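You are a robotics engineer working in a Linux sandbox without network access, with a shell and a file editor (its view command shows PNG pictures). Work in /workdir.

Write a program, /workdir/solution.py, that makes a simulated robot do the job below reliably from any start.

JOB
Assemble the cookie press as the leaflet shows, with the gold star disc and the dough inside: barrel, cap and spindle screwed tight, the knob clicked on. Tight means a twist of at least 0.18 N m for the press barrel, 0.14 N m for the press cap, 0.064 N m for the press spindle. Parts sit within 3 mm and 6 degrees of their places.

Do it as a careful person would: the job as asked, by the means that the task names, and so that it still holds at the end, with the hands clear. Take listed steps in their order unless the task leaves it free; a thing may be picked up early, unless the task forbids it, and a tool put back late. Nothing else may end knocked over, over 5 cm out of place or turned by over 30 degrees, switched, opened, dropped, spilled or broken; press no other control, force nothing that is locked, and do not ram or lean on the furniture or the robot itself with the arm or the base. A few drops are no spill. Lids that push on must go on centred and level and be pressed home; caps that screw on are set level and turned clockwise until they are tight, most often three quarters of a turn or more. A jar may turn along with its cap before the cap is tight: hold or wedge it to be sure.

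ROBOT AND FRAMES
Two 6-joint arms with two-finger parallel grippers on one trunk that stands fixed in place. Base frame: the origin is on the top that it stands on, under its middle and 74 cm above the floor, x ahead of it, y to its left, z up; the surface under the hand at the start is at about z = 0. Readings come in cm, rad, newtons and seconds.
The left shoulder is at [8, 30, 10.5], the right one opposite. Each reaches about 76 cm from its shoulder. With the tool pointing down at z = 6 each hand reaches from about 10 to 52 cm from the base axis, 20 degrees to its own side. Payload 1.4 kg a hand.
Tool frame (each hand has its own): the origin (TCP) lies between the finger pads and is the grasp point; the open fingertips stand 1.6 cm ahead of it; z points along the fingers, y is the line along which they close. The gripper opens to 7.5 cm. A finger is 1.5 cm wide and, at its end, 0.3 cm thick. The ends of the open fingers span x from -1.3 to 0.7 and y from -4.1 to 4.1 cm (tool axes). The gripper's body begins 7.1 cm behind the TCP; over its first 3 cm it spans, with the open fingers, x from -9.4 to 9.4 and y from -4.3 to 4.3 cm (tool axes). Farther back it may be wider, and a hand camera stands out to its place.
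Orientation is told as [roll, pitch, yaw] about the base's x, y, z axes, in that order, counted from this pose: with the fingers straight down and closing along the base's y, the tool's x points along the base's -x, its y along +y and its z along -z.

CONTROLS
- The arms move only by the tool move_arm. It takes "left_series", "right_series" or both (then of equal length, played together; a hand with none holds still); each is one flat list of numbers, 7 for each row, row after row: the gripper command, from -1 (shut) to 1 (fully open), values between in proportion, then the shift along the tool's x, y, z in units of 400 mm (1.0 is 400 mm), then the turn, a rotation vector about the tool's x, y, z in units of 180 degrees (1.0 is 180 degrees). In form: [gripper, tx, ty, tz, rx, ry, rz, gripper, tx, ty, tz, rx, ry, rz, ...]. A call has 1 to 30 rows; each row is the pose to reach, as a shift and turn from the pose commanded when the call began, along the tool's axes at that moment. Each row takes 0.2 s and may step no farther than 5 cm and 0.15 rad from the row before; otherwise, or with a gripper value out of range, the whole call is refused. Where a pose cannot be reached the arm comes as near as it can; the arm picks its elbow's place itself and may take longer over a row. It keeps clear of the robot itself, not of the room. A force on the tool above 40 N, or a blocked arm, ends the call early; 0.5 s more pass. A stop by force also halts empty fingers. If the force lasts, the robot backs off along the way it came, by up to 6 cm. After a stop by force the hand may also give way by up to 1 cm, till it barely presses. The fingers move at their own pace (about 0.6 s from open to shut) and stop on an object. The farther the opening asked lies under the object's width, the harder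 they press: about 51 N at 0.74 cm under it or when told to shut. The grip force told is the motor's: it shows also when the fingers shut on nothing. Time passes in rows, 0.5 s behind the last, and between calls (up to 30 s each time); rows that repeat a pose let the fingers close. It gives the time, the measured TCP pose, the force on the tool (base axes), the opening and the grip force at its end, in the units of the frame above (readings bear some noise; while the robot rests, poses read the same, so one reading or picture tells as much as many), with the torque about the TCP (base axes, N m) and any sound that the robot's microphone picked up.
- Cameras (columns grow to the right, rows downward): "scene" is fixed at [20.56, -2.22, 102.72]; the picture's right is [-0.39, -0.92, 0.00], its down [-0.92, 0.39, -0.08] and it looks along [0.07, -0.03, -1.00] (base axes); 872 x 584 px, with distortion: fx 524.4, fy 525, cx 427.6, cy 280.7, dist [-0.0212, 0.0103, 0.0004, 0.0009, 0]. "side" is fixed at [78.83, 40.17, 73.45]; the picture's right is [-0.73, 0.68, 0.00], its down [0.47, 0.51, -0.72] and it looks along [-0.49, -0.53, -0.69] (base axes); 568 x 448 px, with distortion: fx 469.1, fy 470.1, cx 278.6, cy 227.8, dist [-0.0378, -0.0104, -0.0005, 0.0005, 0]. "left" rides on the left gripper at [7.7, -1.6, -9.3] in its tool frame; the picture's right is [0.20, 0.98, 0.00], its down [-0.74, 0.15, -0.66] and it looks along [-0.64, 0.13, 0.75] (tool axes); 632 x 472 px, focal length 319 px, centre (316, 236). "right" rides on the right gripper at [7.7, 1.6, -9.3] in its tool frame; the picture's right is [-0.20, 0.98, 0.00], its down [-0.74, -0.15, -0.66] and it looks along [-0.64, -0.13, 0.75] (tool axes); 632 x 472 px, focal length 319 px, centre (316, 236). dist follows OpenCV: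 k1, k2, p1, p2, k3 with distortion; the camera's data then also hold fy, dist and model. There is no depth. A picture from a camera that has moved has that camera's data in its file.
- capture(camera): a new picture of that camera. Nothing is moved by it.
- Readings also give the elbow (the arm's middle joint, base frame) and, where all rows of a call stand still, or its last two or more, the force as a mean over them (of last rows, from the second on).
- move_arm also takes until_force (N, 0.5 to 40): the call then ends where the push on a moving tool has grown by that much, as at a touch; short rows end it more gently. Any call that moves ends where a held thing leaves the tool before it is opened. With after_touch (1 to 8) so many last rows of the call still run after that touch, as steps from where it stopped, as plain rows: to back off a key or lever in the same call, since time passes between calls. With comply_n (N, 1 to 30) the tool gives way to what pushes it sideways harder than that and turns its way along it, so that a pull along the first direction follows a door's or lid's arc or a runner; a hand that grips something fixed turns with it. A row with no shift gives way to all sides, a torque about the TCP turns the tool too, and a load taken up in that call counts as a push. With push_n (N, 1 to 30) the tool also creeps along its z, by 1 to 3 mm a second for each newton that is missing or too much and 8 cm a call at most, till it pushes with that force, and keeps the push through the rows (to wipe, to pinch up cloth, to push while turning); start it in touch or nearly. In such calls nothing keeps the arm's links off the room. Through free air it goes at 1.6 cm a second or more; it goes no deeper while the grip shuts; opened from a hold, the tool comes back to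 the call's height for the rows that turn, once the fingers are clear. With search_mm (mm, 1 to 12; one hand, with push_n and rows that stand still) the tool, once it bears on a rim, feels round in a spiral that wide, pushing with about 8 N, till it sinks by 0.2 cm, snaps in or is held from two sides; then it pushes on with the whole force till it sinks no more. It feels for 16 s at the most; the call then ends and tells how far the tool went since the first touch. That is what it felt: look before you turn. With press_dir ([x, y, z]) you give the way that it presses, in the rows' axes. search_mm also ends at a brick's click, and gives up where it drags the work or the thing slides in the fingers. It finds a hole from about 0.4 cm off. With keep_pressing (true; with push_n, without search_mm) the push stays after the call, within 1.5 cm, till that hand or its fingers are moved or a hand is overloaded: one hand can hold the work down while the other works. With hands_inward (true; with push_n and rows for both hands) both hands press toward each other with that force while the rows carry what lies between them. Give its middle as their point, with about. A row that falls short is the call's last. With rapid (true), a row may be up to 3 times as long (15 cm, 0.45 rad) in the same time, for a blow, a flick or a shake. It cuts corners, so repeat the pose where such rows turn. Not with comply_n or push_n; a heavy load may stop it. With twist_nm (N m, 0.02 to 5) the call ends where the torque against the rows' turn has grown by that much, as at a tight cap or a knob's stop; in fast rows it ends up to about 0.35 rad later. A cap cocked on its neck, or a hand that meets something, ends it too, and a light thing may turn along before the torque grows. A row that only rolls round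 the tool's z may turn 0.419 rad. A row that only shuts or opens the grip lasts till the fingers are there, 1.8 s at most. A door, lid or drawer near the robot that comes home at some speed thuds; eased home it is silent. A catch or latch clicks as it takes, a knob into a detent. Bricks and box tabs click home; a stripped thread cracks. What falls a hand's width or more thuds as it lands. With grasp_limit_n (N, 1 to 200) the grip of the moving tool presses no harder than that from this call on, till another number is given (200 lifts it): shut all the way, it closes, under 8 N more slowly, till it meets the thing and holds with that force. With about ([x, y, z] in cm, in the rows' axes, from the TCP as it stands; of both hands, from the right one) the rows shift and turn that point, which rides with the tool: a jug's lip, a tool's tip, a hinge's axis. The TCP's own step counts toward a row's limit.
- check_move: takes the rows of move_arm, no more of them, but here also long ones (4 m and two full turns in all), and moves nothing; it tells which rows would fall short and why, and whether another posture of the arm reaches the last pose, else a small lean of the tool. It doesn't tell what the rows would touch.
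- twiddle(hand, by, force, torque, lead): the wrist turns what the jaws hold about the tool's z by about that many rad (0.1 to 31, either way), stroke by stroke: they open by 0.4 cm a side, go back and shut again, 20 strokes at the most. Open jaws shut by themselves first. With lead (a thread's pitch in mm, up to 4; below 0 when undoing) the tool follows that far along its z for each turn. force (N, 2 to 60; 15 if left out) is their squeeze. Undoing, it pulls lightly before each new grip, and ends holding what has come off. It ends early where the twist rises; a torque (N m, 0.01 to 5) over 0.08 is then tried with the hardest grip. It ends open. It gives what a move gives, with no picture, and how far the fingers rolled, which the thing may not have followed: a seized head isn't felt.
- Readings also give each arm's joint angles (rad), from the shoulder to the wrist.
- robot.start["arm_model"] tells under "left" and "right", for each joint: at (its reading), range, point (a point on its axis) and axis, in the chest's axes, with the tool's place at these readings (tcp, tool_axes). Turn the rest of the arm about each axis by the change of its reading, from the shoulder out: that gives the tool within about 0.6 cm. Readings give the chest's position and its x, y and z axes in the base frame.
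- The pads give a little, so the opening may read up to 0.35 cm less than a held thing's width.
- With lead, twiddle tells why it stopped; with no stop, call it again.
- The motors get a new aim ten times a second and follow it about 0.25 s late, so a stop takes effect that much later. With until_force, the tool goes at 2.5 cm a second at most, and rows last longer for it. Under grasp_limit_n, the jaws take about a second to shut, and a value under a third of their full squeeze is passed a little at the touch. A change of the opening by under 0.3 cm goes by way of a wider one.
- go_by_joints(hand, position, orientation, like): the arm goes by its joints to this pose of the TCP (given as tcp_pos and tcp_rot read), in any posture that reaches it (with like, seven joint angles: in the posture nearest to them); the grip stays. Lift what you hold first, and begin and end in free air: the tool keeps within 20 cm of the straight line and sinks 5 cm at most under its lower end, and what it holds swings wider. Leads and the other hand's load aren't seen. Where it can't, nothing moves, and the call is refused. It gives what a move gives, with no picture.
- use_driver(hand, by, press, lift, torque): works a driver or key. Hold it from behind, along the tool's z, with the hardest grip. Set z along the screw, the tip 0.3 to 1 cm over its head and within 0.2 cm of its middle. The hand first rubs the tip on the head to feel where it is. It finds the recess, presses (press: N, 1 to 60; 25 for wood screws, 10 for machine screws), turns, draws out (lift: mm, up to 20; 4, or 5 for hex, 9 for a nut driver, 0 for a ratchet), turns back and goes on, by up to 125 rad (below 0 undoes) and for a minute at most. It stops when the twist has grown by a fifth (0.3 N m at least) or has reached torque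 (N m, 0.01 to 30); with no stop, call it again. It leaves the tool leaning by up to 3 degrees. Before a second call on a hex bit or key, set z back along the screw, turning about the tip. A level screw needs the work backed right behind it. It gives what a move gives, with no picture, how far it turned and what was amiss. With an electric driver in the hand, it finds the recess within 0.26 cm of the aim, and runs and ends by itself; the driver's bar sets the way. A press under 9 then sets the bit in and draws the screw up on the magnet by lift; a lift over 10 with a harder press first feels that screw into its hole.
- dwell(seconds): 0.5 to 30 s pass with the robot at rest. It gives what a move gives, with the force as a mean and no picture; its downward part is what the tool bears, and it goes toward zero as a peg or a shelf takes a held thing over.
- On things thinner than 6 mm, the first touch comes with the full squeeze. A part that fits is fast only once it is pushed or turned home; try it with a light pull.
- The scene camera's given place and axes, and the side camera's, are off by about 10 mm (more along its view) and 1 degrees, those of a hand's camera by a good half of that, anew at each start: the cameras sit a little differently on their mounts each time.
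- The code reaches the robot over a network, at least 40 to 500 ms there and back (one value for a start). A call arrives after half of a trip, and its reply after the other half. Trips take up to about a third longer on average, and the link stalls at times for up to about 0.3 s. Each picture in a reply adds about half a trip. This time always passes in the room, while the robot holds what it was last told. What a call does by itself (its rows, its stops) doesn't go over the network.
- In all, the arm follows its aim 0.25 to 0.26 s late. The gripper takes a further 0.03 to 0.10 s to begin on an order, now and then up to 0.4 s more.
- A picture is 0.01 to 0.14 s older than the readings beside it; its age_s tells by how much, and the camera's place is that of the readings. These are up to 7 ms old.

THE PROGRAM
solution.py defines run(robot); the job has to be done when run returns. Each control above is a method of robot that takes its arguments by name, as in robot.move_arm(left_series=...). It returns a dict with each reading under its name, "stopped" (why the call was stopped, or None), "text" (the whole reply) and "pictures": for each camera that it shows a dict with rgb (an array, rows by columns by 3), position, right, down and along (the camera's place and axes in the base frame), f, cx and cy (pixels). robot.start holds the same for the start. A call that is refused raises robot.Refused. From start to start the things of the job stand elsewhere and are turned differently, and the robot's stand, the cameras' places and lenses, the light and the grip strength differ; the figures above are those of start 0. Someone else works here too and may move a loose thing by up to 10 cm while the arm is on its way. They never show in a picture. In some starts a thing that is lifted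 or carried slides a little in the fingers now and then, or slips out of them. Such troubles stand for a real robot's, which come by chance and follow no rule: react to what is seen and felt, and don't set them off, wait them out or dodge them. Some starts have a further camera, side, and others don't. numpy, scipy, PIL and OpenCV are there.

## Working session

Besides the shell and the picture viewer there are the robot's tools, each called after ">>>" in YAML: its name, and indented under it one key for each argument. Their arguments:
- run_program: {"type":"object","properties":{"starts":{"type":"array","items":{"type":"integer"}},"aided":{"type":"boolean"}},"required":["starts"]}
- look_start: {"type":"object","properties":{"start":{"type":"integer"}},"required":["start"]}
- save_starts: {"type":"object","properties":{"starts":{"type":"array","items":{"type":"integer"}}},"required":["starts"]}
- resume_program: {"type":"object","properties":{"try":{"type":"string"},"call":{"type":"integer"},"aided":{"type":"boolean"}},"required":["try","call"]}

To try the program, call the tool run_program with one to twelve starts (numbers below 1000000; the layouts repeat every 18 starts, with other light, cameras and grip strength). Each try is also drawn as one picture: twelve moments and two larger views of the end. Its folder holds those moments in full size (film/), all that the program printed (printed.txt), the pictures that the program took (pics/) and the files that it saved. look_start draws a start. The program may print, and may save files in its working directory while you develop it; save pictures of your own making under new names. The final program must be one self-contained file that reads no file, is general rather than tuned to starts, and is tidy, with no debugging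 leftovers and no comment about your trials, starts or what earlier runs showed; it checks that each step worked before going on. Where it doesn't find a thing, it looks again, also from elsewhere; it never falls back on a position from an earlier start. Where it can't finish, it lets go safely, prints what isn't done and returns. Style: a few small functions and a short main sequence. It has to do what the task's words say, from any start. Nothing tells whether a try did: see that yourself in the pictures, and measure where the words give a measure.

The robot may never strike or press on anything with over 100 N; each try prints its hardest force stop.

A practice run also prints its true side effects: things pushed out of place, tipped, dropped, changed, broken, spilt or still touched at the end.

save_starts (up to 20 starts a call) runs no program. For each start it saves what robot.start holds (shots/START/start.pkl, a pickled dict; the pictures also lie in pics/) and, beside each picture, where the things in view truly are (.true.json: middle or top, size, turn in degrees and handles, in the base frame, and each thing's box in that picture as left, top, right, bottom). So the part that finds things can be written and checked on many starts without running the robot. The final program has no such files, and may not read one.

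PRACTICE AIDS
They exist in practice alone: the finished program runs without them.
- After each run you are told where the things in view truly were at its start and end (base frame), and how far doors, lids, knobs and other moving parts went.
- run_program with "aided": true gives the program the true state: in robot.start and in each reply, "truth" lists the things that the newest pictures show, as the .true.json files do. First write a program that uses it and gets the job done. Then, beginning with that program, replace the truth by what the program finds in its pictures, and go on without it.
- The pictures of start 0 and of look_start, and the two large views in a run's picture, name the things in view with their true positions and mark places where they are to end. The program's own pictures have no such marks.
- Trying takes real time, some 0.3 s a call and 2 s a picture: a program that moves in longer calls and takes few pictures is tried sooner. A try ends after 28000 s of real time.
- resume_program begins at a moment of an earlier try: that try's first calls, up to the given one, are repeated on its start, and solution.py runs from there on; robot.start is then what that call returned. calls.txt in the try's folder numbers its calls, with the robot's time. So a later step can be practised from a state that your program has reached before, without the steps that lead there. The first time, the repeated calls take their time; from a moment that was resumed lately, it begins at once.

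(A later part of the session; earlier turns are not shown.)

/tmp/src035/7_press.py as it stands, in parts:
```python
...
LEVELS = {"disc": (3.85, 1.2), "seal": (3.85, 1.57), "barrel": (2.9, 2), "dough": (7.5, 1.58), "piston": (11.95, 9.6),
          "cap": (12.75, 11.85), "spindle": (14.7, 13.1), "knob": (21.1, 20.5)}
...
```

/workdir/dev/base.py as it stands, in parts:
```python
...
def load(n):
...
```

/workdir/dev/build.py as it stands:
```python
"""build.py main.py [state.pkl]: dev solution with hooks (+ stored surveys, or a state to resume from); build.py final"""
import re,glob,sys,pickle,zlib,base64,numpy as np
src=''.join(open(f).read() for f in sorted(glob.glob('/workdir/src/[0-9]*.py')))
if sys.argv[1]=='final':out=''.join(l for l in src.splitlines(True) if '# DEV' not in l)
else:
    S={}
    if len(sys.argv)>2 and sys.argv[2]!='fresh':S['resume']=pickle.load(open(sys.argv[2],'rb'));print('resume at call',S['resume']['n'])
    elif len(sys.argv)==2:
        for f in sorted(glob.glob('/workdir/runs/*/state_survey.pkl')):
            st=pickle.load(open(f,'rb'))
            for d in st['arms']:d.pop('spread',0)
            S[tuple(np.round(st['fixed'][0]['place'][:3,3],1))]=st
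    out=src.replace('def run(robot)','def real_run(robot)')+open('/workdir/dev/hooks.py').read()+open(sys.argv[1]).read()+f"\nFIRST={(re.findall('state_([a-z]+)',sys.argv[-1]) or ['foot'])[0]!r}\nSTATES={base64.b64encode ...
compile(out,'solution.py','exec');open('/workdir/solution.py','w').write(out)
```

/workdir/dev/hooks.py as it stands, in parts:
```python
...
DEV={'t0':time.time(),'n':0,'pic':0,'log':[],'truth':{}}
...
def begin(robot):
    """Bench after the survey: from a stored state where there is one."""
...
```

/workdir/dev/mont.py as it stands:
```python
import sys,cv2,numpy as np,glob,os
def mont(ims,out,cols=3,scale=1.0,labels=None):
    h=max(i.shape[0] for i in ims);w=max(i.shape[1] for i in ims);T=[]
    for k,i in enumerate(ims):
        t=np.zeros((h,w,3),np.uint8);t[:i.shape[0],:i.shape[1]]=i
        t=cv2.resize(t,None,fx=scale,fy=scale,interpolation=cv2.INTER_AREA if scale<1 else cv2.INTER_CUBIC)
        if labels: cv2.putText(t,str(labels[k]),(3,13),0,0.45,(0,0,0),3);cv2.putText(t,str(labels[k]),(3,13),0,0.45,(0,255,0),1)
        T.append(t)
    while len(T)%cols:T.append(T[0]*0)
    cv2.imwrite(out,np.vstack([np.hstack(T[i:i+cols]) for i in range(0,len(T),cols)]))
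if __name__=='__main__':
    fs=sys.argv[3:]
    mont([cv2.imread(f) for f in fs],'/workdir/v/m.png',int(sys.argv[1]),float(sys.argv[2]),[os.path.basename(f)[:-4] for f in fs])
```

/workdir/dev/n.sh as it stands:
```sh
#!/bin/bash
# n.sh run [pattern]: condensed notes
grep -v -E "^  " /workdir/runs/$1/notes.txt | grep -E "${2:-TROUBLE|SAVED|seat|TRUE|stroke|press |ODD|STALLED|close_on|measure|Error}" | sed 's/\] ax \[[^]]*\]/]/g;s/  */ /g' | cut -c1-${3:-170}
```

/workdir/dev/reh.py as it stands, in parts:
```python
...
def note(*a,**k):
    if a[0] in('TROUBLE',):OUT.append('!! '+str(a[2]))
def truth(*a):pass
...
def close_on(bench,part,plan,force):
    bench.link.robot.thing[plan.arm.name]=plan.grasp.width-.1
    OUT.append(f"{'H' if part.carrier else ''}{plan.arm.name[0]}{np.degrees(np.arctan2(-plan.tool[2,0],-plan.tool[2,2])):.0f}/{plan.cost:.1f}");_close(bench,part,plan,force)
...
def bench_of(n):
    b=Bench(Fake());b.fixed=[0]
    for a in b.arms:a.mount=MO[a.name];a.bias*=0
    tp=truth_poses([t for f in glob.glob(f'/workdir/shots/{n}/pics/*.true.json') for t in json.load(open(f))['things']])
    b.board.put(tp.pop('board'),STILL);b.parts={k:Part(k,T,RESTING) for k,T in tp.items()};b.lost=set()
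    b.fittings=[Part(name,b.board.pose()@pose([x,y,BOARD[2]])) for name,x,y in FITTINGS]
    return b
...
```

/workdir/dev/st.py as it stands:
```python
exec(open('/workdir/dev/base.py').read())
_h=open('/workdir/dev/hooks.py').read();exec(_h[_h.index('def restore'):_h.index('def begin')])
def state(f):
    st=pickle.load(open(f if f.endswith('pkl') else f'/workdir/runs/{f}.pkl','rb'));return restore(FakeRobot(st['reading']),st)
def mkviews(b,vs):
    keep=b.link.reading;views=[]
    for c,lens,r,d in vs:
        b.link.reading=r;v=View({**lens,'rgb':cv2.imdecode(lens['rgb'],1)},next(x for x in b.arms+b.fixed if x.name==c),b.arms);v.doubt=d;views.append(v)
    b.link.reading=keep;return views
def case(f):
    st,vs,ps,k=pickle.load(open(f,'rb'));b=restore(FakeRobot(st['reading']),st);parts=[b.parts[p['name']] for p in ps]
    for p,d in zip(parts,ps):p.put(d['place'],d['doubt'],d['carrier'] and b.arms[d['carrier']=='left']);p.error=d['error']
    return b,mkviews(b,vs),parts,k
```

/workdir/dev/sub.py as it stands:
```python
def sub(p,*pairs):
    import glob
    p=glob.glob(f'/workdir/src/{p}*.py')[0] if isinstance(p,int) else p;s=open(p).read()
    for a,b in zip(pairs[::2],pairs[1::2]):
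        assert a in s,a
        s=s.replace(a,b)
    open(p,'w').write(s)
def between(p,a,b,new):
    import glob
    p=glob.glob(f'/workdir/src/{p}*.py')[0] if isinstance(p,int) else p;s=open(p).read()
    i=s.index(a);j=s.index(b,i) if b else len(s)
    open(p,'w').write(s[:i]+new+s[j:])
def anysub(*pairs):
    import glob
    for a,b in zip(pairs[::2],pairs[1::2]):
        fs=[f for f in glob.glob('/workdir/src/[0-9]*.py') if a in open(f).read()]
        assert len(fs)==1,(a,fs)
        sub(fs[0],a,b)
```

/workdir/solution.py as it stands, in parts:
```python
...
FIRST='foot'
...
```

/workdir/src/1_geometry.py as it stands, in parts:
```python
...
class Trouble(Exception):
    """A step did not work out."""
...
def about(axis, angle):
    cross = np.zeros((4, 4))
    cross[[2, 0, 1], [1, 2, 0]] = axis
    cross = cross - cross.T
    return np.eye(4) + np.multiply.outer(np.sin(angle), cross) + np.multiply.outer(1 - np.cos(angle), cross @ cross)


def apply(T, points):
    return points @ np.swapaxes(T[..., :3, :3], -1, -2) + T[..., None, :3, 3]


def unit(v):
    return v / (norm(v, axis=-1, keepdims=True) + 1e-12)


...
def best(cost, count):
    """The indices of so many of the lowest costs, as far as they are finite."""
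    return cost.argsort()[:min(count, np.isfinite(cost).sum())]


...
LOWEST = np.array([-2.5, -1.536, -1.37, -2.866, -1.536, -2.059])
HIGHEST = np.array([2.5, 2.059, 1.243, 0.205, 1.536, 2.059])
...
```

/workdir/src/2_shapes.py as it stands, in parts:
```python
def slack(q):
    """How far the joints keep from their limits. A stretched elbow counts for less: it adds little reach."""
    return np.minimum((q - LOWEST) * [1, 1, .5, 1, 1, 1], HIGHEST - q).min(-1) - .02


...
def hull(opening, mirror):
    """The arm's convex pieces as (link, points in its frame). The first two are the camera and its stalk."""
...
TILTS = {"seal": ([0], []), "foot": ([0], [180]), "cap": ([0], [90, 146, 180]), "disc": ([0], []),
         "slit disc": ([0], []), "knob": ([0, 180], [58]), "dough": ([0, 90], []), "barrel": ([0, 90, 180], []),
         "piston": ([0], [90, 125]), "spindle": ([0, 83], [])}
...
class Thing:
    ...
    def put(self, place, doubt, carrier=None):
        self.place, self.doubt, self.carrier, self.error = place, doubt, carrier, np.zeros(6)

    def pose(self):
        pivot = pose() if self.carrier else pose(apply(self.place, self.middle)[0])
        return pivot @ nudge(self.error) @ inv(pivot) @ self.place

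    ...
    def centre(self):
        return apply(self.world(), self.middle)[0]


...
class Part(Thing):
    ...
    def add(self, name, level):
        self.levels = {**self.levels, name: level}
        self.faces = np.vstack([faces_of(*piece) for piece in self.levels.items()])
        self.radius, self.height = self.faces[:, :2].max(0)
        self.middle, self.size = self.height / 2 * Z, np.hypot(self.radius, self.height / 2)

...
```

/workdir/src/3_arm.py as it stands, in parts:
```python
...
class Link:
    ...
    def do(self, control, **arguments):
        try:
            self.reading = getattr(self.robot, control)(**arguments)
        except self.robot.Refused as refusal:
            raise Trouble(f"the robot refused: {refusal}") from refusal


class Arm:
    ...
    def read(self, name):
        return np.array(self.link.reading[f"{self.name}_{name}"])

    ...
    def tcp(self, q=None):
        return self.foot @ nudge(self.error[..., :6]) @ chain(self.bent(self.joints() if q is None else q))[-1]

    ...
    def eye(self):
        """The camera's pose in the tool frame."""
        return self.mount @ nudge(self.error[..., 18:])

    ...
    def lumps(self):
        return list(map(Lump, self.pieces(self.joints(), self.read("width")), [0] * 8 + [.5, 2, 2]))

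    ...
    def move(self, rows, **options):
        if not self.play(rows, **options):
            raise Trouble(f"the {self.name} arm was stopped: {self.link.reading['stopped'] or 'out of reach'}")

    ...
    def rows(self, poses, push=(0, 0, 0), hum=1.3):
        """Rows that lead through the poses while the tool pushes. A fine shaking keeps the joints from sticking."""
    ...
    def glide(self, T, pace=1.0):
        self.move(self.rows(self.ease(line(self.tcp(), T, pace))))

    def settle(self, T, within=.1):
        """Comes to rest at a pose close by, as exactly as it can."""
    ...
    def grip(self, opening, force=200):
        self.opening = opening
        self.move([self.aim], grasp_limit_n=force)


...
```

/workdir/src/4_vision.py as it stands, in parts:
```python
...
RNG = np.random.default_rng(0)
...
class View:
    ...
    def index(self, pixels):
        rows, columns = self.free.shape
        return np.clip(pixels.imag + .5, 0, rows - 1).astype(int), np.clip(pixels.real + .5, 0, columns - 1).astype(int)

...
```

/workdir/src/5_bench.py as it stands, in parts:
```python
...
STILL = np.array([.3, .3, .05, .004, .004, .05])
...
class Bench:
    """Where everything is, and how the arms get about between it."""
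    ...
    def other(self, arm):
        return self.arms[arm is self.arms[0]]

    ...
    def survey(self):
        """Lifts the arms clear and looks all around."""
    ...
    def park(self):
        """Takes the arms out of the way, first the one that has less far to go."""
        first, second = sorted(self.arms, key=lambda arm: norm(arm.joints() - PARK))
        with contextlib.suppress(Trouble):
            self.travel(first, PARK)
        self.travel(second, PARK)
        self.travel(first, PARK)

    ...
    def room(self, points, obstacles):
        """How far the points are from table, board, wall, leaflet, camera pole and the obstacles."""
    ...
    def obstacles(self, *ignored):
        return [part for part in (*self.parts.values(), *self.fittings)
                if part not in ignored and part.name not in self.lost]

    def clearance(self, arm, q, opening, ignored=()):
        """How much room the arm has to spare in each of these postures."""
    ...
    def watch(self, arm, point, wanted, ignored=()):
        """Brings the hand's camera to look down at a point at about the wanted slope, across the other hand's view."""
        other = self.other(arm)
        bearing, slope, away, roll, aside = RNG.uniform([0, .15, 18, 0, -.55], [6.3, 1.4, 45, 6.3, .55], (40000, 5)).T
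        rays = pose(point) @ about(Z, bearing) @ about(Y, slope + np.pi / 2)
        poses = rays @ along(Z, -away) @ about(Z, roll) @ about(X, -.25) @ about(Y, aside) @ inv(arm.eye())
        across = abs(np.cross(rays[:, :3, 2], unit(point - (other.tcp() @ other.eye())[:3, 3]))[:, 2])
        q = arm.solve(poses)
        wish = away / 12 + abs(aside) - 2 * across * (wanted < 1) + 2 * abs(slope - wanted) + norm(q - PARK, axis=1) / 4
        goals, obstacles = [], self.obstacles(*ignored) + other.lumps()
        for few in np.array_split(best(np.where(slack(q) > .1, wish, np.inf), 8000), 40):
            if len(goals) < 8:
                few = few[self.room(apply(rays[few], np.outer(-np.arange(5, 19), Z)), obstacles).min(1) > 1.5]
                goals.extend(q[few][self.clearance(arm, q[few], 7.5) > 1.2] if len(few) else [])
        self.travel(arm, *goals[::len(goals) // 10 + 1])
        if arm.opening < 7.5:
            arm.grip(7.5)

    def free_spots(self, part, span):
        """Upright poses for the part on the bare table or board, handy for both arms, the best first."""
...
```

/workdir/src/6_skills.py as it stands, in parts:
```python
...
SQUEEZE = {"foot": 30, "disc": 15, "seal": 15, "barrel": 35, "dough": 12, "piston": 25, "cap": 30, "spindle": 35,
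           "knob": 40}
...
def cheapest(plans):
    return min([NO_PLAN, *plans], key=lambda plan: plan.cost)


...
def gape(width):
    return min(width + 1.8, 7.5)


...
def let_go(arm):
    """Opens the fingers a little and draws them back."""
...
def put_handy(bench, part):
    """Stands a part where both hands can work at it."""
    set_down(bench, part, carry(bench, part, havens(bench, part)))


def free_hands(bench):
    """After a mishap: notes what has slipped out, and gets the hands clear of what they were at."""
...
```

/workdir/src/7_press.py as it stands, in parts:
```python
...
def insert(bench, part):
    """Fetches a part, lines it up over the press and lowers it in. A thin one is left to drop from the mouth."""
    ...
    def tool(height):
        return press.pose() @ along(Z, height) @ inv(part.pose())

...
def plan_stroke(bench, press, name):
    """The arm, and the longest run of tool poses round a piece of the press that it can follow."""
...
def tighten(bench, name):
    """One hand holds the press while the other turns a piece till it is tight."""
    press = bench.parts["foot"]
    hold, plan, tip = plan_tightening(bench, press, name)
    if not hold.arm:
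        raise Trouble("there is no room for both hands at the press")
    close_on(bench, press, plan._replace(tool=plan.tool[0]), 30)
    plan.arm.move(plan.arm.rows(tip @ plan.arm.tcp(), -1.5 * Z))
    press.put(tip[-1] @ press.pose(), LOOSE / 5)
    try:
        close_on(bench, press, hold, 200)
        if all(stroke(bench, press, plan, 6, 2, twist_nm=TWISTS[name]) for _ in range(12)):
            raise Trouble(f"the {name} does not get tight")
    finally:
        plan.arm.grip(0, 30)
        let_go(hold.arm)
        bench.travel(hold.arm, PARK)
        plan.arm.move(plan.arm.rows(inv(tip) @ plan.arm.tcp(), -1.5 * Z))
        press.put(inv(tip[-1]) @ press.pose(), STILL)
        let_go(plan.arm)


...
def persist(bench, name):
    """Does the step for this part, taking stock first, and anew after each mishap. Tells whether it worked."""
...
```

```bash
cd /workdir; cat > dev/t15.py <<'E'
__name__='x';exec(open('/workdir/dev/reh.py').read())
self=b=bench_of(3);b.parts['foot'].put(pose([21,-12,0]),STILL);arm,other=b.arms;other.supposed=np.array([-1.22,.72,-.73,-.15,.06,.34]);point=np.array([21,-12,4.])
t=time.time();q=RNG.uniform(np.maximum(LOWEST+.1,[-2.4,-1.2,-1,-1.2,-9,-9]),np.minimum(HIGHEST-.1,[9,.8,9,9,9,9]),(200000,6));E=arm.tcp(q)@arm.eye();p=apply(inv(E),point)[:,0]
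ok=(p[:,2]>14)&(abs(p[:,0]/p[:,2])<.75)&(p[:,1]/p[:,2]>-.55)&(p[:,1]/p[:,2]<.3);print(ok.sum(),time.time()-t);q,E,p=q[ok],E[ok],p[ok]
c=np.concatenate([b.clearance(arm,x,7.5) for x in np.array_split(q,20)]);d=unit(E[:,:3,3]-point)
r=b.room(point+d[:,None]*np.arange(5,19)[:,None],b.obstacles(b.parts['foot'])+other.lumps()).min(1);g=(c>1.2)&(r>1);print((c>1.2).sum(),g.sum())
A=np.c_[norm(p,axis=1),p[:,:2]/p[:,2:],d,r,c,q][g];print(A[A[:,0].argsort()][:16]);print([(k,v.centre().round()) for k,v in b.parts.items()]);print([s[:3,3] for s in b.free_spots(b.parts['foot'],3.7)])
E
python3 dev/t15.py
```

```text
Traceback (most recent call last):
  File "/workdir/dev/t15.py", line 3, in <module>
    t=time.time();q=RNG.uniform(np.maximum(LOWEST+.1,[-2.4,-1.2,-1,-1.2,-9,-9]),np.minimum(HIGHEST-.1,[9,.8,9,9,9,9]),(200000,6));E=arm.tcp(q)@arm.eye();p=apply(inv(E),point)[:,0]
                                                                                                                                                           ~~~~~^^^^^^^^^^^^^^
  File "/workdir/src/1_geometry.py", line 59, in apply
    return points @ np.swapaxes(T[..., :3, :3], -1, -2) + T[..., None, :3, 3]
           ~~~~~~~~~~~~~~~~~~~~~~~~~~~~~~~~~~~~~~~~~~~~~^~~~~~~~~~~~~~~~~~~~~
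numpy._core._exceptions._ArrayMemoryError: Unable to allocate 894. GiB for an array with shape (200000, 200000, 3) and data type float64
```

```bash
cd /workdir; sed -i 's/apply(inv(E),point)/apply(inv(E),point[None])/' dev/t15.py; python3 dev/t15.py
```

```text
7203 1.9008803367614746
35 6
[[38.55 -0.49  0.29  0.77 -0.25  0.58  1.13  1.32 -0.08  0.58 -0.35 -0.02  1.13 -1.7 ]
 [40.12 -0.51  0.17 -0.94 -0.25  0.21  1.26  2.21  2.37  0.19  0.17  0.04 -0.22 -1.27]
 [41.62 -0.39  0.3   0.76 -0.34  0.55  1.54  1.4  -0.17  0.54 -0.37  0.01  1.09 -1.89]
 [43.71 -0.36  0.18 -0.99  0.02  0.12  2.52  2.37  2.35  0.29 -0.02  0.02 -0.45 -1.87]
 [43.82  0.62  0.21  0.5  -0.56  0.66  1.96  3.57  0.13  0.07 -0.47  0.03  0.08  1.95]
 [44.66 -0.32  0.18 -0.96 -0.04  0.29  2.04  2.54  2.37  0.04  0.01  0.07 -0.39 -1.87]]
[('foot', array([ 21., -12.,   2.])), ('disc', array([30., 13.,  3.])), ('seal', array([38., 12.,  3.])), ('dough', array([ 34., -30.,   5.])), ('piston', array([22.,  9.,  2.])), ('barrel', array([18.,  2.,  2.])), ('cap', array([ 25., -35.,   2.])), ('spindle', array([ 33., -12.,   2.])), ('knob', array([35.,  3.,  3.])), ('slit disc', array([30., 21.,  3.]))]
[array([ 21., -12.,   0.]), array([ 16., -10.,   0.]), array([39., -5.,  1.]), array([ 21., -17.,   0.]), array([ 16., -15.,   0.])]
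```

```bash
cd /workdir; cat > /tmp/e.py <<'E'
exec(open('/workdir/dev/sub.py').read())
anysub('[6.3, 1.4, 45, 6.3, .55], (40000, 5)','[6.3, 1.4, 35, 6.3, .5], (30000, 5)','0, -.55], [6.3','0, -.5], [6.3',
'''        for few in np.array_split(best(np.where(slack(q) > .1, wish, np.inf), 8000), 40):
''','''        batches = np.array_split(best(np.where(slack(q) > .1, wish, np.inf), 5000), 25)
        for margin, few in itertools.product((1.3, .4), batches):
''','.min(1) > 1.5]','.min(1) > margin + .2]','7.5) > 1.2]','7.5) > margin]',
'''        plan.arm.grip(0, 30)
        let_go(hold.arm)
''','''        plan.arm.grip(0, 30)
        if hold.arm.opening == 0:
            let_go(hold.arm)
''')
between(7,'def run(robot)',None,'''def give_up(bench):
    """Puts down what is held, and gets the hands clear."""
    with contextlib.suppress(Trouble):
        free_hands(bench)
        bench.park()
        for part in [arm.held for arm in bench.arms if arm.held]:
            put_handy(bench, part)
    with contextlib.suppress(Trouble):
        bench.park()


def run(robot):
    bench, steps = Bench(robot), ["foot", *LEVELS]
    try:
        bench.survey()
    except Trouble as trouble:
        return print(f"Nothing is done: {trouble}.")
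    while steps and persist(bench, steps[0]):
        steps.pop(0)
    if steps:
        give_up(bench)
    print("Not done: " + ", ".join(steps) if steps else "The cookie press is assembled.")
''')
E
python3 /tmp/e.py; (python3 dev/reh.py 3 > /tmp/a.txt & python3 dev/reh.py 5 > /tmp/b.txt; wait); cat /tmp/a.txt /tmp/b.txt; cat > dev/m6.py <<'E'
def main(robot):
    b=begin(robot);steps=['foot',*LEVELS];steps=steps[steps.index(FIRST):]
    while steps and persist(b,steps[0]):steps.pop(0)
    if steps:give_up(b)
    truth(b,*TILTS);print('left:',steps)
E
python3 dev/build.py dev/m6.py fresh
```

```text
L 3 55s |foot r-0/0.5 [ 21. -12.] |disc l10/1.4 |seal l10/1.4 |barr r95/4.4 r-50/2.2 r-0/-25.0 r-0/0.0 l80/3.1 |doug r25/1.8 |pist r15/1.5 |cap r15/2.9 r-0/-25.0 r10/0.0 l80/3.5 |spin r65/2.7 r20/-3.5 l30/0.0 r70/3.4 |knob l35/1.6
L 5 42s |foot l15/0.9 [37. -3.] |disc l10/1.5 |seal l20/1.6 |barr l80/4.3 r20/-12.5 r20/0.0 l80/3.6 |doug r80/3.0 |pist r25/1.7 |cap r-30/2.8 r20/-10.5 r30/0.0 l80/3.6 |spin r65/2.2 r50/-6.8 r30/0.0 l70/3.5 |knob r145/4.4 Hl35/3.5
```

>>> run_program:
  starts: [18,20,21,22,23,24,25,28]
  aided: true

```text
start 18: the program ran to its end; ended at 1998 s after 1096 calls; force stops 0; side effects: none; picture: runs/036_start18/film.png
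truly, at the start (base frame, cm): press foot ring middle [22.1, -13.2, 1.7], turned -160.0 degrees; star disc middle [30.5, 13.2, 2.8], turned -90.0 degrees; sealing ring middle [38.5, 11.7, 2.8], turned -90.0 degrees; dough roll middle [36.0, -18.3, 5.2], turned 89.0 degrees; press piston middle [47.1, -3.3, 2.8], turned -122.0 degrees; press barrel middle [46.6, 6.0, 6.7], turned -138.0 degrees; press cap middle [47.3, -13.4, 2.7], turned -4.0 degrees; press spindle middle [46.3, -25.1, 2.1], turned -44.0 degrees; press knob middle [32.6, -3.3, 2.6], turned 131.0 degrees; slit disc middle [30.5, 21.2, 2.8], turned -90.0 degrees; cookie press board middle [43.0, -1.8, 2.1], turned -90.0 degrees; leaflet middle [71.0, -4.3, 13.3], turned -91.0 degrees
truly, at the end (base frame, cm): press foot ring middle [17.2, -3.7, 1.7], turned -99.0 degrees; press barrel middle [17.2, -3.7, 7.5], turned 121.0 degrees; press cap middle [17.2, -3.7, 13.3], turned 24.0 degrees; press spindle middle [17.2, -3.7, 17.3], turned -166.0 degrees; press knob middle [17.2, -3.7, 21.9], turned 161.0 degrees; slit disc middle [30.5, 21.2, 2.8], turned -90.0 degrees; cookie press board middle [43.0, -1.8, 2.1], turned -90.0 degrees
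At the foot: the right arm was stopped: stopped in row 8 (right hand): the held thing left the tool; the commanded pose is now the measured one.
left: []
took 2428 cpu 250 MB 490

start 20: the program ran to its end; ended at 2055 s after 1076 calls; force stops 0; side effects: none; picture: runs/036_start20/film.png
truly, at the start (base frame, cm): press foot ring middle [28.2, -10.0, 2.9], turned 148.0 degrees; star disc middle [30.5, 13.2, 2.8], turned -90.0 degrees; sealing ring middle [38.5, 11.7, 2.8], turned -90.0 degrees; dough roll middle [45.8, 0.0, 5.2], turned 69.0 degrees; press piston middle [38.3, -13.8, 2.8], turned 152.0 degrees; press barrel middle [45.0, 22.2, 6.7], turned 160.0 degrees; press cap middle [23.8, -35.4, 1.5], turned 35.0 degrees; press spindle middle [31.3, -24.6, 2.1], turned -20.0 degrees; press knob middle [20.8, -0.7, 1.4], turned 105.0 degrees; slit disc middle [30.5, 21.2, 2.8], turned -90.0 degrees; cookie press board middle [43.0, -1.8, 2.1], turned -90.0 degrees; leaflet middle [71.0, -2.8, 13.3], turned -90.0 degrees
truly, at the end (base frame, cm): press foot ring middle [34.5, -2.9, 2.9], turned 122.0 degrees; press barrel middle [34.5, -2.9, 8.7], turned 77.0 degrees; press cap middle [34.5, -2.9, 14.5], turned -166.0 degrees; press spindle middle [34.5, -2.9, 18.5], turned 152.0 degrees; press knob middle [34.5, -2.9, 23.1], turned 116.0 degrees; slit disc middle [30.5, 21.2, 2.8], turned -90.0 degrees
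At the foot: the foot is not where I saw it.
left: []
took 2479 cpu 231 MB 488

start 21: the program ran to its end; ended at 2300 s after 1272 calls; force stops 0; side effects: none; picture: runs/036_start21/film.png
truly, at the start (base frame, cm): press foot ring middle [21.4, -24.0, 1.7], turned -169.0 degrees; star disc middle [30.5, 13.2, 2.8], turned -90.0 degrees; sealing ring middle [38.5, 11.7, 2.8], turned -90.0 degrees; dough roll middle [33.7, -29.9, 5.2], turned -167.0 degrees; press piston middle [21.8, 8.7, 1.6], turned -39.0 degrees; press barrel middle [18.3, 1.5, 2.4], turned -92.0 degrees; press cap middle [25.2, -35.4, 2.2], turned -146.0 degrees; press spindle middle [33.4, -12.3, 2.1], turned 32.0 degrees; press knob middle [34.6, 2.6, 2.6], turned -36.0 degrees; slit disc middle [30.5, 21.2, 2.8], turned -90.0 degrees; cookie press board middle [43.0, -1.8, 2.1], turned -90.0 degrees; leaflet middle [70.4, -3.6, 13.3], turned -90.0 degrees
truly, at the end (base frame, cm): press foot ring middle [21.7, -12.9, 1.7], turned -177.0 degrees; press barrel middle [21.7, -12.9, 7.5], turned 131.0 degrees; press cap middle [21.7, -12.9, 13.3], turned -131.0 degrees; press spindle middle [21.7, -12.9, 17.3], turned 105.0 degrees; press knob middle [21.7, -12.9, 21.9], turned -85.0 degrees; slit disc middle [30.5, 21.2, 2.8], turned -90.0 degrees; cookie press board middle [43.0, -1.8, 2.1], turned -90.0 degrees
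At the piston: the piston is not where I saw it.
At the spindle: the right arm was stopped: stopped in row 11 (right hand): the held thing left the tool; the commanded pose is now the measured one.
At the spindle: the fingers missed the spindle.
At the spindle: the fingers missed the spindle.
At the spindle: the fingers missed the spindle.
left: []
took 2754 cpu 275 MB 466

start 22: the program ran to its end; ended at 1904 s after 992 calls; force stops 0; side effects: none; picture: runs/036_start22/film.png
truly, at the start (base frame, cm): press foot ring middle [21.2, -11.4, 1.7], turned 34.0 degrees; star disc middle [30.5, 13.2, 2.8], turned -90.0 degrees; sealing ring middle [38.5, 11.7, 2.8], turned -90.0 degrees; dough roll middle [23.9, 4.4, 4.0], turned -156.0 degrees; press piston middle [32.7, -32.7, 2.8], turned 55.0 degrees; press barrel middle [46.3, 19.4, 6.7], turned -158.0 degrees; press cap middle [49.4, -10.5, 2.7], turned -22.0 degrees; press spindle middle [36.9, -5.1, 2.1], turned -13.0 degrees; press knob middle [43.5, -36.5, 2.6], turned 83.0 degrees; slit disc middle [30.5, 21.2, 2.8], turned -90.0 degrees; cookie press board middle [43.0, -1.8, 2.1], turned -90.0 degrees; leaflet middle [70.9, -10.1, 13.3], turned -88.0 degrees
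truly, at the end (base frame, cm): press foot ring middle [22.2, -10.9, 1.7], turned 48.0 degrees; press barrel middle [22.2, -10.9, 7.5], turned 126.0 degrees; press cap middle [22.2, -10.9, 13.3], turned -33.0 degrees; press spindle middle [22.2, -10.9, 17.3], turned -23.0 degrees; press knob middle [22.2, -10.9, 21.9], turned -148.0 degrees; slit disc middle [30.5, 21.2, 2.8], turned -90.0 degrees; cookie press board middle [43.0, -1.8, 2.1], turned -90.0 degrees
left: []
took 2292 cpu 229 MB 470

start 23: the program ran to its end; ended at 2081 s after 1130 calls; force stops 0; side effects: none; picture: runs/036_start23/film.png
truly, at the start (base frame, cm): press foot ring middle [36.3, 3.0, 2.9], turned -107.0 degrees; star disc middle [30.5, 13.2, 2.8], turned -90.0 degrees; sealing ring middle [38.5, 11.7, 2.8], turned -90.0 degrees; dough roll middle [21.1, -16.8, 1.9], turned 89.0 degrees; press piston middle [46.2, -33.2, 2.8], turned 10.0 degrees; press barrel middle [19.7, 0.1, 2.4], turned -91.0 degrees; press cap middle [35.6, -16.0, 2.7], turned -61.0 degrees; press spindle middle [38.5, -32.7, 2.1], turned 180.0 degrees; press knob middle [19.2, -35.6, 1.4], turned -100.0 degrees; slit disc middle [30.5, 21.2, 2.8], turned -90.0 degrees; cookie press board middle [43.0, -1.8, 2.1], turned -90.0 degrees; leaflet middle [71.0, -2.8, 13.3], turned -90.0 degrees
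truly, at the end (base frame, cm): press foot ring middle [36.5, -4.2, 2.9], turned 27.0 degrees; press barrel middle [36.5, -4.2, 8.7], turned 36.0 degrees; press cap middle [36.5, -4.2, 14.5], turned 140.0 degrees; press spindle middle [36.5, -4.2, 18.5], turned 170.0 degrees; press knob middle [36.5, -4.2, 23.1], turned -110.0 degrees; slit disc middle [30.5, 21.2, 2.8], turned -90.0 degrees; cookie press board middle [43.0, -1.8, 2.1], turned -90.0 degrees
left: []
took 2588 cpu 243 MB 468

start 24: the program ran to its end; ended at 1924 s after 1036 calls; force stops 0; side effects: none; picture: runs/036_start24/film.png
truly, at the start (base frame, cm): press foot ring middle [21.9, -1.2, 1.7], turned 22.0 degrees; star disc middle [30.5, 13.2, 2.8], turned -90.0 degrees; sealing ring middle [38.5, 11.7, 2.8], turned -90.0 degrees; dough roll middle [43.1, -35.7, 5.2], turned -40.0 degrees; press piston middle [42.1, -13.6, 2.8], turned -138.0 degrees; press barrel middle [44.8, 2.8, 6.7], turned -98.0 degrees; press cap middle [27.2, -37.1, 2.3], turned -126.0 degrees; press spindle middle [44.0, 10.1, 2.1], turned -40.0 degrees; press knob middle [25.2, -13.0, 1.5], turned 9.0 degrees; slit disc middle [30.5, 21.2, 2.8], turned -90.0 degrees; cookie press board middle [43.0, -1.8, 2.1], turned -90.0 degrees; leaflet middle [71.0, -2.8, 13.3], turned -90.0 degrees
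truly, at the end (base frame, cm): press foot ring middle [21.2, 1.7, 1.7], turned 178.0 degrees; press barrel middle [21.2, 1.7, 7.5], turned 169.0 degrees; press cap middle [21.2, 1.7, 13.3], turned 77.0 degrees; press spindle middle [21.2, 1.7, 17.3], turned 53.0 degrees; press knob middle [21.2, 1.7, 21.9], turned 122.0 degrees; slit disc middle [30.5, 21.2, 2.8], turned -90.0 degrees; cookie press board middle [43.0, -1.8, 2.1], turned -90.0 degrees
At the cap: the cap is not where I saw it.
left: []
took 2434 cpu 260 MB 468

start 25: the program ran to its end; ended at 2049 s after 1027 calls; force stops 0; side effects: none; picture: runs/036_start25/film.png
truly, at the start (base frame, cm): press foot ring middle [28.1, -8.2, 2.9], turned 84.0 degrees; star disc middle [30.5, 13.2, 2.8], turned -90.0 degrees; sealing ring middle [38.5, 11.7, 2.8], turned -90.0 degrees; dough roll middle [44.8, 6.8, 5.2], turned -23.0 degrees; press piston middle [34.0, 2.8, 2.8], turned -43.0 degrees; press barrel middle [45.9, 21.6, 6.7], turned 2.0 degrees; press cap middle [23.7, -30.8, 1.5], turned -123.0 degrees; press spindle middle [49.2, -19.2, 2.1], turned 164.0 degrees; press knob middle [42.0, -3.4, 2.6], turned -160.0 degrees; slit disc middle [30.5, 21.2, 2.8], turned -90.0 degrees; cookie press board middle [43.0, -1.8, 2.1], turned -90.0 degrees; leaflet middle [71.3, -4.9, 13.3], turned -91.0 degrees
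truly, at the end (base frame, cm): press foot ring middle [20.6, -4.7, 1.7], turned -3.0 degrees; press barrel middle [20.6, -4.7, 7.5], turned -74.0 degrees; press cap middle [20.6, -4.7, 13.3], turned -54.0 degrees; press spindle middle [20.6, -4.7, 17.3], turned -170.0 degrees; press knob middle [20.6, -4.7, 22.0], turned -166.0 degrees; slit disc middle [30.5, 21.2, 2.8], turned -90.0 degrees
left: []
took 2495 cpu 240 MB 488

start 28: the program ran to its end; ended at 1784 s after 995 calls; force stops 0; side effects: none; picture: runs/036_start28/film.png
truly, at the start (base frame, cm): press foot ring middle [29.8, 3.4, 2.9], turned 121.0 degrees; star disc middle [30.5, 13.2, 2.8], turned -90.0 degrees; sealing ring middle [38.5, 11.7, 2.8], turned -90.0 degrees; dough roll middle [46.5, -21.7, 5.2], turned 76.0 degrees; press piston middle [36.0, -39.0, 2.3], turned -130.0 degrees; press barrel middle [37.6, 27.4, 6.7], turned 153.0 degrees; press cap middle [39.9, -27.1, 2.7], turned -88.0 degrees; press spindle middle [23.8, -30.2, 4.3], turned 121.0 degrees; press knob middle [47.9, 4.0, 2.6], turned -13.0 degrees; slit disc middle [30.5, 21.2, 2.8], turned -90.0 degrees; cookie press board middle [43.0, -1.8, 2.1], turned -90.0 degrees; leaflet middle [71.0, -2.8, 13.3], turned -90.0 degrees
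truly, at the end (base frame, cm): press foot ring middle [21.1, -3.4, 1.7], turned 78.0 degrees; press barrel middle [21.1, -3.4, 7.5], turned 28.0 degrees; press cap middle [21.1, -3.4, 13.3], turned 2.0 degrees; press spindle middle [21.1, -3.4, 17.3], turned -121.0 degrees; press knob middle [21.1, -3.4, 21.9], turned -55.0 degrees; slit disc middle [30.5, 21.2, 2.8], turned -90.0 degrees
left: []
took 2222 cpu 234 MB 488
```

```bash
cd /workdir; cat > dev/sum.py <<'E'
import re,sys
for run in sys.argv[1:]:
    out=[];t=open(run+'/notes.txt').read()
    for name,body in re.findall(r'SAVED (\w+)\n(.*?)(?=SAVED|\Z)',t,re.S):
        s='';m=len(re.findall(r'\] measure',body))
        if m:s+=f' m{m}'
        for c in re.findall(r'cocked (\S+)',body):s+=f' c{float(c):.0f}'
        for c in re.findall(r'seat \w+ \[.*?\] \[(.*?)\]',body):s+=f' s{max(map(float,c.split())):.2f}'
        if name.endswith('down'):s+=' T'+','.join(re.findall(r'stroke (\S+)',body))
        if 'snap' in body:s+=' snap'+re.findall(r'\] press (\d+)',body)[-1]
        if 'TROUBLE' in body:s+=' !!'
        if s:out.append(name[:3]+s)
    print(run[-11:],' |'.join(out).replace('0.','.'))
E
python3 dev/sum.py runs/036*; dev/n.sh 036_start21 "spindle|width" 150| awk -F'[[ ]' '$2>700' | head -34;  dev/n.sh 036_start25 "." 150| tail -12; cd runs; python3 ../dev/mont.py 6 .7 $(ls 036_start21/fit_*spindle* | head -7)
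```

```text
036_start18 foo !! |dis m3 c-12 s1.70 |sea m3 c-12 s.93 |bar m4 s1.23 |bar s1.21 |bar T.02 |dou m4 s.64 |pis m3 s1.28 |cap m4 s1.26 |cap s1.30 |cap T-.08 |spi m5 s1.31 |spi s1.20 |spi T-.05 |kno m4 s1.41 snap6
036_start20 foo !! |dis m3 c-13 s1.73 |sea m3 c-63 s1.13 |bar m5 s1.28 |bar s1.17 |bar T-.02 |dou m3 s.51 |pis m3 s.91 |cap m3 s1.13 |cap s1.31 |cap T-.04 |spi m3 s1.10 |spi s.97 |spi T-.04 |kno m4 s1.45 snap6
036_start21 dis m4 c-29 s1.46 |sea m5 c-60 s1.12 |bar m3 s1.02 |bar s1.35 |bar T.06 |dou m4 s.49 |pis !! |pis m4 s.76 |cap m3 s1.27 |cap s1.28 |cap T-.09 |spi !! |spi !! |spi !! |spi !! |spi m3 s1.07 |spi s1.14 |spi T-.07 |kno m5 s1.50 snap6
036_start22 dis m2 c-34 s1.34 |sea m3 c-58 s1.09 |bar m3 s1.18 |bar s1.24 |bar T.03 |dou m4 s.50 |pis m4 s.76 |cap m4 s1.32 |cap s1.32 |cap T-.03 |spi m3 s1.08 |spi s1.14 |spi T-.02 |kno m3 s1.44 snap6
036_start23 dis m3 c-13 s1.53 |sea m3 c-67 s1.16 |bar m3 s1.27 |bar s1.09 |bar T-.01 |dou m4 s.41 |pis m4 s.69 |cap m3 s1.34 |cap s1.19 |cap T-.04 |spi m6 s1.06 |spi s1.13 |spi T-.02 |kno m3 s1.40 snap6
036_start24 dis m2 c-20 s1.73 |sea m3 c-29 s1.13 |bar m4 s1.15 |bar s1.00 |bar T-.02 |dou m4 s.66 |pis m3 s1.02 |cap !! |cap m4 s1.20 |cap s1.22 |cap T-.01 |spi m3 s1.02 |spi s1.02 |spi T-.03 |kno m6 s1.42 snap6
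036_start25 dis m2 c-29 s1.73 |sea m2 c-36 s1.07 |bar m3 s1.23 |bar s1.06 |bar T-.02 |dou m4 s.67 |pis m3 s1.00 |cap m3 s1.18 |cap s1.23 |cap T-.02 |spi m6 s1.01 |spi s1.05 |spi T-.07 |kno m4 s1.43
036_start28 dis m3 c-29 s1.68 |sea m3 c-19 s1.04 |bar m4 s1.17 |bar s1.32 |bar T.00 |dou m3 s.65 |pis m3 s1.16 |cap m3 s1.20 |cap s1.24 |cap T-.03 |spi m4 s.99 |spi s1.00 |spi T-.03 |kno m3 s1.51 snap6
[720 1855s] width 5.79 miss [ 0.09 -0.03 -0. ] bias [ 2.1 0.17 -1.51 -0.94 -3.25 0.28]
[732 1894s] width 5.9 miss [-0.18 0.08 -0.01] bias [-0.34 -3.16 -2.96 1.07 -0.56 -1.26]
[759 1943s] SAVED spindle0
[759 1944s] plan spindle goal 0 of 8 2.67
[759 1944s] close_on spindle right 2.67 lean 65.00 h 6.50 [ 33.59 -12.21 2.19]
[763 1948s] refit 1.03 spindle [-0.45 -0.19 -0.01]
[767 1953s] width 2.19 miss [ 0.05 0.08 -0.01] bias [ 1.51 -0.88 -2.6 -1.41 1.14 -3.59]
[770 1956s] refit 0.83 spindle [-0.43 -0.14 0.69]
[771 1958s] TROUBLE spindle the right arm was stopped: stopped in row 11 (right hand): the held thing left the tool; the commanded pose is now the mea
[779 1965s] refit -0.06 spindle [-0. -0. 0.]
[793 1988s] seek spindle 1.07 [ 36.18 -13.13 2.22] [ 0.76 -0.64 0.12]
[794 1992s] SAVED spindle1
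[794 1993s] plan spindle goal 0 of 8 4.15
[794 1993s] close_on spindle right 4.15 lean 65.00 h 3.80 [ 36.18 -13.13 2.22]
[798 1997s] refit 1.02 spindle [-0.31 -0.14 -0.01]
[803 2007s] width 2.11 miss [ 0.05 -0.03 -0.02] bias [ 1.23 -0.51 -0.73 1.22 -0.7 -0.22]
[803 2007s] TROUBLE spindle the fingers missed the spindle
[813 2015s] SAVED spindle2
[813 2016s] plan spindle goal 0 of 8 4.70
[813 2016s] close_on spindle right 4.70 lean 65.00 h 3.80 [ 35.89 -13.24 2.21]
[817 2020s] refit 0.98 spindle [-0.06 0.01 -0.01]
[822 2027s] width 2.11 miss [-0.04 0.02 -0.06] bias [-0.46 3.18 -4.81 2.99 -1.8 1.1 ]
[822 2027s] TROUBLE spindle the fingers missed the spindle
[832 2034s] SAVED spindle3
[832 2035s] plan spindle goal 0 of 8 5.38
[832 2035s] close_on spindle right 5.38 lean 65.00 h 3.80 [ 35.78 -13.29 2.21]
[836 2038s] refit 0.97 spindle [-0. -0.04 -0.01]
[839 2041s] width 2.08 miss [-0.04 -0. -0.03] bias [ 0.13 0.54 -0.31 -1.47 -1.29 -0.22]
[839 2041s] TROUBLE spindle the fingers missed the spindle
[849 2048s] SAVED spindle4
[849 2049s] plan spindle goal 0 of 8 7.31
[849 2049s] close_on spindle right 7.31 lean 80.00 h 6.50 [ 35.8 -13.31 2.2 ]
[853 2052s] refit 1.36 spindle [ 0.27 0.17 -0.01]
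[859 2063s] width 2.23 miss [ 0.06 0.06 -0.07] bias [ 2.08 5.33 2.89 -6.52 -2.77 -0.41]
[1009 2467s] measure [ 0.27 21.05 0.02]
[1010 2468s] TRUE foot [20.6, -4.7, 1.7] t0 y-3; knob [20.6, -4.5, 22.5] t8 y-166;
[1011 2471s] press 6 [-0.1 -1.1 3.8] [ 0.09 0.19 -0.61]
[1012 2473s] press 12 [ 1.5 -2.3 11.1] [-0.02 0.09 -0.75]
[1013 2476s] press 18 [ 1.3 -1.2 16.9] [-0.01 0.26 -0.92]
[1014 2479s] press 24 [-0.5 -1.3 17.7] [-0.06 0.28 -1.41]
[1015 2481s] press 30 [-0.9 -1.5 23. ] [-0.01 0.37 -1.7 ]
[1025 2492s] fits [0.67 1.32]
[1025 2492s] refit 1.32 foot [0.1 0.15 0.02]
[1025 2493s] seat knob [ 0.06 20.6 0.01] [1.28 1.38 1.43]
[1026 2494s] TRUE foot [20.6, -4.7, 1.7] t0 y-3; knob [20.6, -4.7, 22.0] t0 y-166;
[1027 2495s] TRUE foot [20.6, -4.7, 1.7] t0 y-3; cap [20.6, -4.7, 13.3] t0 y-54; slit disc [30.5, 21.2, 2.8] t0 y-90; knob [20.6, -4.7, 22.0] t0 y-166
```

View /workdir/v/m.png

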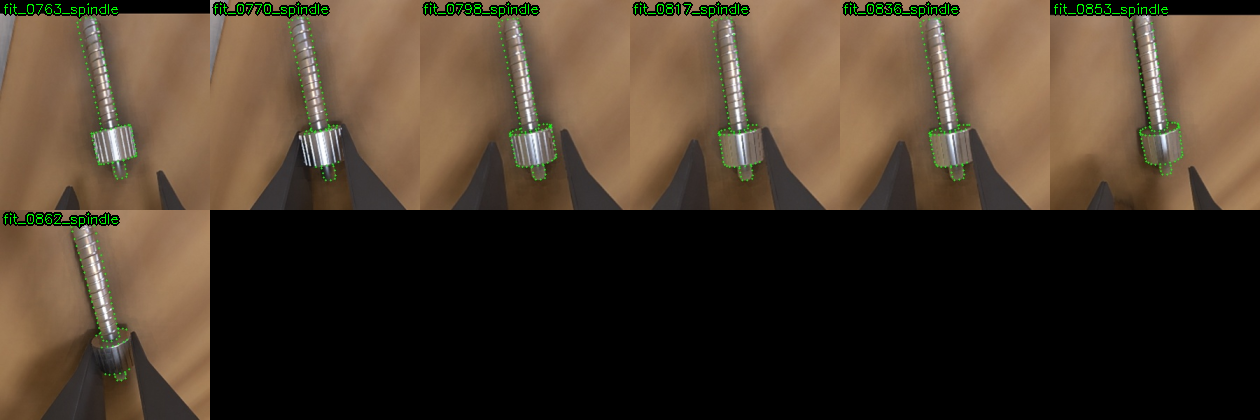

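```bash
cd /workdir; cat > dev/t16.py <<'E'
exec(open('/workdir/dev/st.py').read())
import re
for run in sys.argv[1:]:
    L=pickle.load(open(f'{run}/log.pkl','rb'));t=open(run+'/notes.txt').read().split('\n');o=[]
    for (n,c,k,r),p in zip(L[1:],L):
        if 'twist_nm' in k:
            s='left' if 'left_series' in k else 'right';l=[x for x in t if x.startswith(f'[{n} ') and 'stroke' in x]
            o.append(f"{s[0]} {p[3][s+'_wrist_torque'][2]}>{r[s+'_wrist_torque'][2]} turned {l and re.findall('turned (....)',l[0])[0]} row {re.findall('row (..)',str(r['stopped']))} g{r[s+'_gripper_force']:.0f}");last=r
    print(run[-7:],*o,sep=' | ')
print([l for l in last['text'].split('\n') if not l.startswith(('left_','right_','chest'))])
E
python3 dev/t16.py runs/036*; dev/n.sh 036_start22 "TRUE|SAVED" 130| grep -B1 -A1 _down
```

```text
start18 | r 0.0>0.0 turned [] row [] g51 | r 0.0>0.11 turned [] row [] g51 | r 0.11>0.04 turned 0.81 row ['8 '] g51 | r 0.05>-0.09 turned 0.29 row ['15'] g51 | l -0.02>-0.01 turned 0.06 row ['6 '] g51
start20 | r -0.04>-0.01 turned 0.26 row ['15'] g59 | r 0.07>-0.04 turned 0.26 row ['15'] g60 | r -0.07>-0.04 turned 0.04 row ['5 '] g60
start21 | r -0.05>0.22 turned [] row [] g54 | r 0.22>0.06 turned 0.40 row ['7 '] g55 | r 0.04>-0.09 turned 0.21 row ['13'] g56 | l 0.0>-0.07 turned 0.25 row ['14'] g54
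start22 | r 0.0>0.2 turned [] row [] g52 | r 0.2>0.02 turned 0.47 row ['10'] g53 | r 0.01>-0.04 turned 0.27 row ['15'] g53 | r -0.07>-0.02 turned 0.16 row ['11'] g53
start23 | r 0.05>0.01 turned 0.17 row ['11'] g54 | r -0.03>-0.04 turned 0.22 row ['14'] g53 | r -0.02>-0.02 turned 0.09 row ['8 '] g54
start24 | r 0.03>0.04 turned [] row [] g51 | r 0.04>-0.03 turned 0.61 row ['14'] g49 | r -0.09>0.01 turned 0.25 row ['14'] g51 | r -0.04>-0.02 turned 0.06 row ['5 '] g51
start25 | r 0.02>0.42 turned [] row [] g52 | r 0.42>0.0 turned 0.38 row ['7 '] g53 | r 0.01>0.01 turned 0.24 row ['14'] g53 | r -0.01>-0.05 turned 0.17 row ['11'] g53
start28 | r 0.0>0.07 turned [] row [] g59 | r 0.07>0.0 turned 0.57 row ['13'] g55 | r -0.09>-0.02 turned 0.26 row ['15'] g59 | r -0.01>-0.03 turned 0.00 row ['4 '] g59
['clock: 1686.4', "right joints allow a turn about the tool's z of: [2.967, -1.222]", 'stopped in row 4 (right hand): the torque grew by the amount asked; the commanded pose is now the measured one']
[315 1095s] TRUE foot [21.4, -9.6, 1.7] t0 y70; barrel [21.4, -9.6, 7.5] t0 y173;
[316 1096s] SAVED barrel_down
[348 1203s] TRUE foot [22.2, -10.7, 2.8] t19 y65; seal [22.2, -10.9, 2.9] t19 y-138; barrel [22.7, -12.6, 8.3] t19 y146;
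--
[605 1627s] TRUE foot [22.0, -10.4, 1.7] t0 y48; cap [22.0, -10.4, 13.3] t0 y-18;
[606 1628s] SAVED cap_down
[631 1693s] TRUE foot [22.5, -11.4, 2.9] t21 y46; piston [23.8, -14.7, 11.7] t21 y112; cap [24.0, -15.3, 13.7] t21 y-32;
--
[903 2119s] TRUE foot [22.3, -10.6, 1.7] t0 y48; spindle [22.3, -10.6, 17.3] t0 y-15;
[904 2120s] SAVED spindle_down
[933 2189s] TRUE foot [22.5, -11.2, 2.6] t14 y47; cap [23.6, -13.8, 13.8] t14 y-33; spindle [24.0, -14.7, 17.7] t14 y-22;
```

```bash
cd /workdir; cat > /tmp/e.py <<'E'
exec(open('/workdir/dev/sub.py').read())
anysub('hull(gape(width), arm.mirror[0])[:7]','hull(width + .5, arm.mirror[0])[:7]',
'''        self.robot, self.reading = robot, robot.start
''','''        self.robot, self.reading, self.heard = robot, robot.start, ""
''','''            raise Trouble(f"the robot refused: {refusal}") from refusal
''','''            raise Trouble(f"the robot refused: {refusal}") from refusal
        self.heard += str(self.reading.get("heard") or "")
''','"""The robot and its latest readings."""','"""The robot, its latest readings, and the sounds it has heard."""',
'''    return cheapest(plans)


def stroke''','''    if not plans:
        raise Trouble(f"there is no room to work at the {name}")
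    return cheapest(plans)


def stroke''',
'''    if not (plan := plan_stroke(bench, press, name)).arm:
        raise Trouble(f"there is no room to turn the {name}")
''','''    plan = plan_stroke(bench, press, name)
''','(0, 10, 20, 30, 40, 50)','range(0, 70, 10)',
'''            if name == "knob":
                click_on(bench, part.carrier)
''','''            if name == "knob":
                press_down(part.carrier)
''',
'''            insert(bench, part)
''','''            bench.link.heard = ""
            insert(bench, part)
''',
'''        tighten(bench, name)


def persist''','''        tighten(bench, name)
    if name == "knob" and "snap" not in bench.link.heard:
        click_on(bench)


def persist''')
between(7,'def click_on','def mount','''def press_down(arm):
    """Presses down what the hand holds, ever harder, till it is heard to snap on."""
    T = arm.tcp()
    for force in 7, 13, 20:
        if "snap" not in arm.link.heard:
            arm.move(arm.rows(np.array([T] * 6), -force * Z))
            note('press', force, arm.read('wrist_force'), arm.tcp()[:3, 3] - T[:3, 3])  # DEV
    arm.glide(arm.tcp())


def click_on(bench):
    """Takes a fresh grip on the knob, which has righted itself on the spindle, and presses it on."""
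    press = bench.parts["foot"]
    plan = plan_stroke(bench, press, "knob")
    close_on(bench, press, plan._replace(tool=RNG.choice(plan.tool[2:-2])), SQUEEZE["knob"])
    press_down(plan.arm)
    let_go(plan.arm)
    bench.park()
    if "snap" not in bench.link.heard:
        raise Trouble("I did not hear the knob click on")


''')
E
python3 /tmp/e.py; cat > dev/m7.py <<'E'
KEYS=@@
def main(robot):
    global let_go,pick_up
    b=begin(robot);mode=KEYS[round(float(robot.start['pictures']['scene']['position'][0]),2)];persist(b,'foot');once=set()
    _let,_pick=let_go,pick_up
    def let_go(arm):
        if mode<4 and arm.held and arm.held.name not in once:
            once.add(arm.held.name);arm.settle(pose(.3*about(Z,mode*1.57+.5)[:3,0])@arm.tcp(),.06)
        _let(arm)
    def pick_up(bench,part,plan):
        _pick(bench,part,plan)
        if mode>=4 and part.name not in once:
            once.add(part.name);a=plan.arm;d={'disc':[(-7,1,1),(-2,-2,2),(2.5,0,2),(-6,4,3)],'seal':[(-1.5,-1,2),(-14,5,2),(1,1,2),(0,-3,2)]}[part.name][mode-4]
            a.glide(pose(d)@a.tcp());a.grip(5.6);a.opening=0;bench.link.do('dwell',seconds=1);truth(bench,part.name);raise Trouble('test drop')
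    ok=persist(b,'disc') and persist(b,'seal')
    if not ok:give_up(b)
    truth(b,'foot','disc','seal');print(mode,ok)
E
python3 - <<'E'
import pickle
K={round(float(pickle.load(open(f'/workdir/runs/036_start{s}/state_survey.pkl','rb'))['fixed'][0]['place'][0,3]),2):i for i,s in enumerate([18,20,21,23,22,24,25,28])}
s=open('/workdir/dev/m7.py').read();open('/workdir/dev/m7.py','w').write(s.replace('@@',repr(K)));print(K)
E
python3 dev/build.py dev/m7.py
```

```text
{18.45: 0, 16.89: 1, 12.81: 2, 9.82: 3, 8.33: 4, 17.81: 5, 17.72: 6, 21.39: 7}
```

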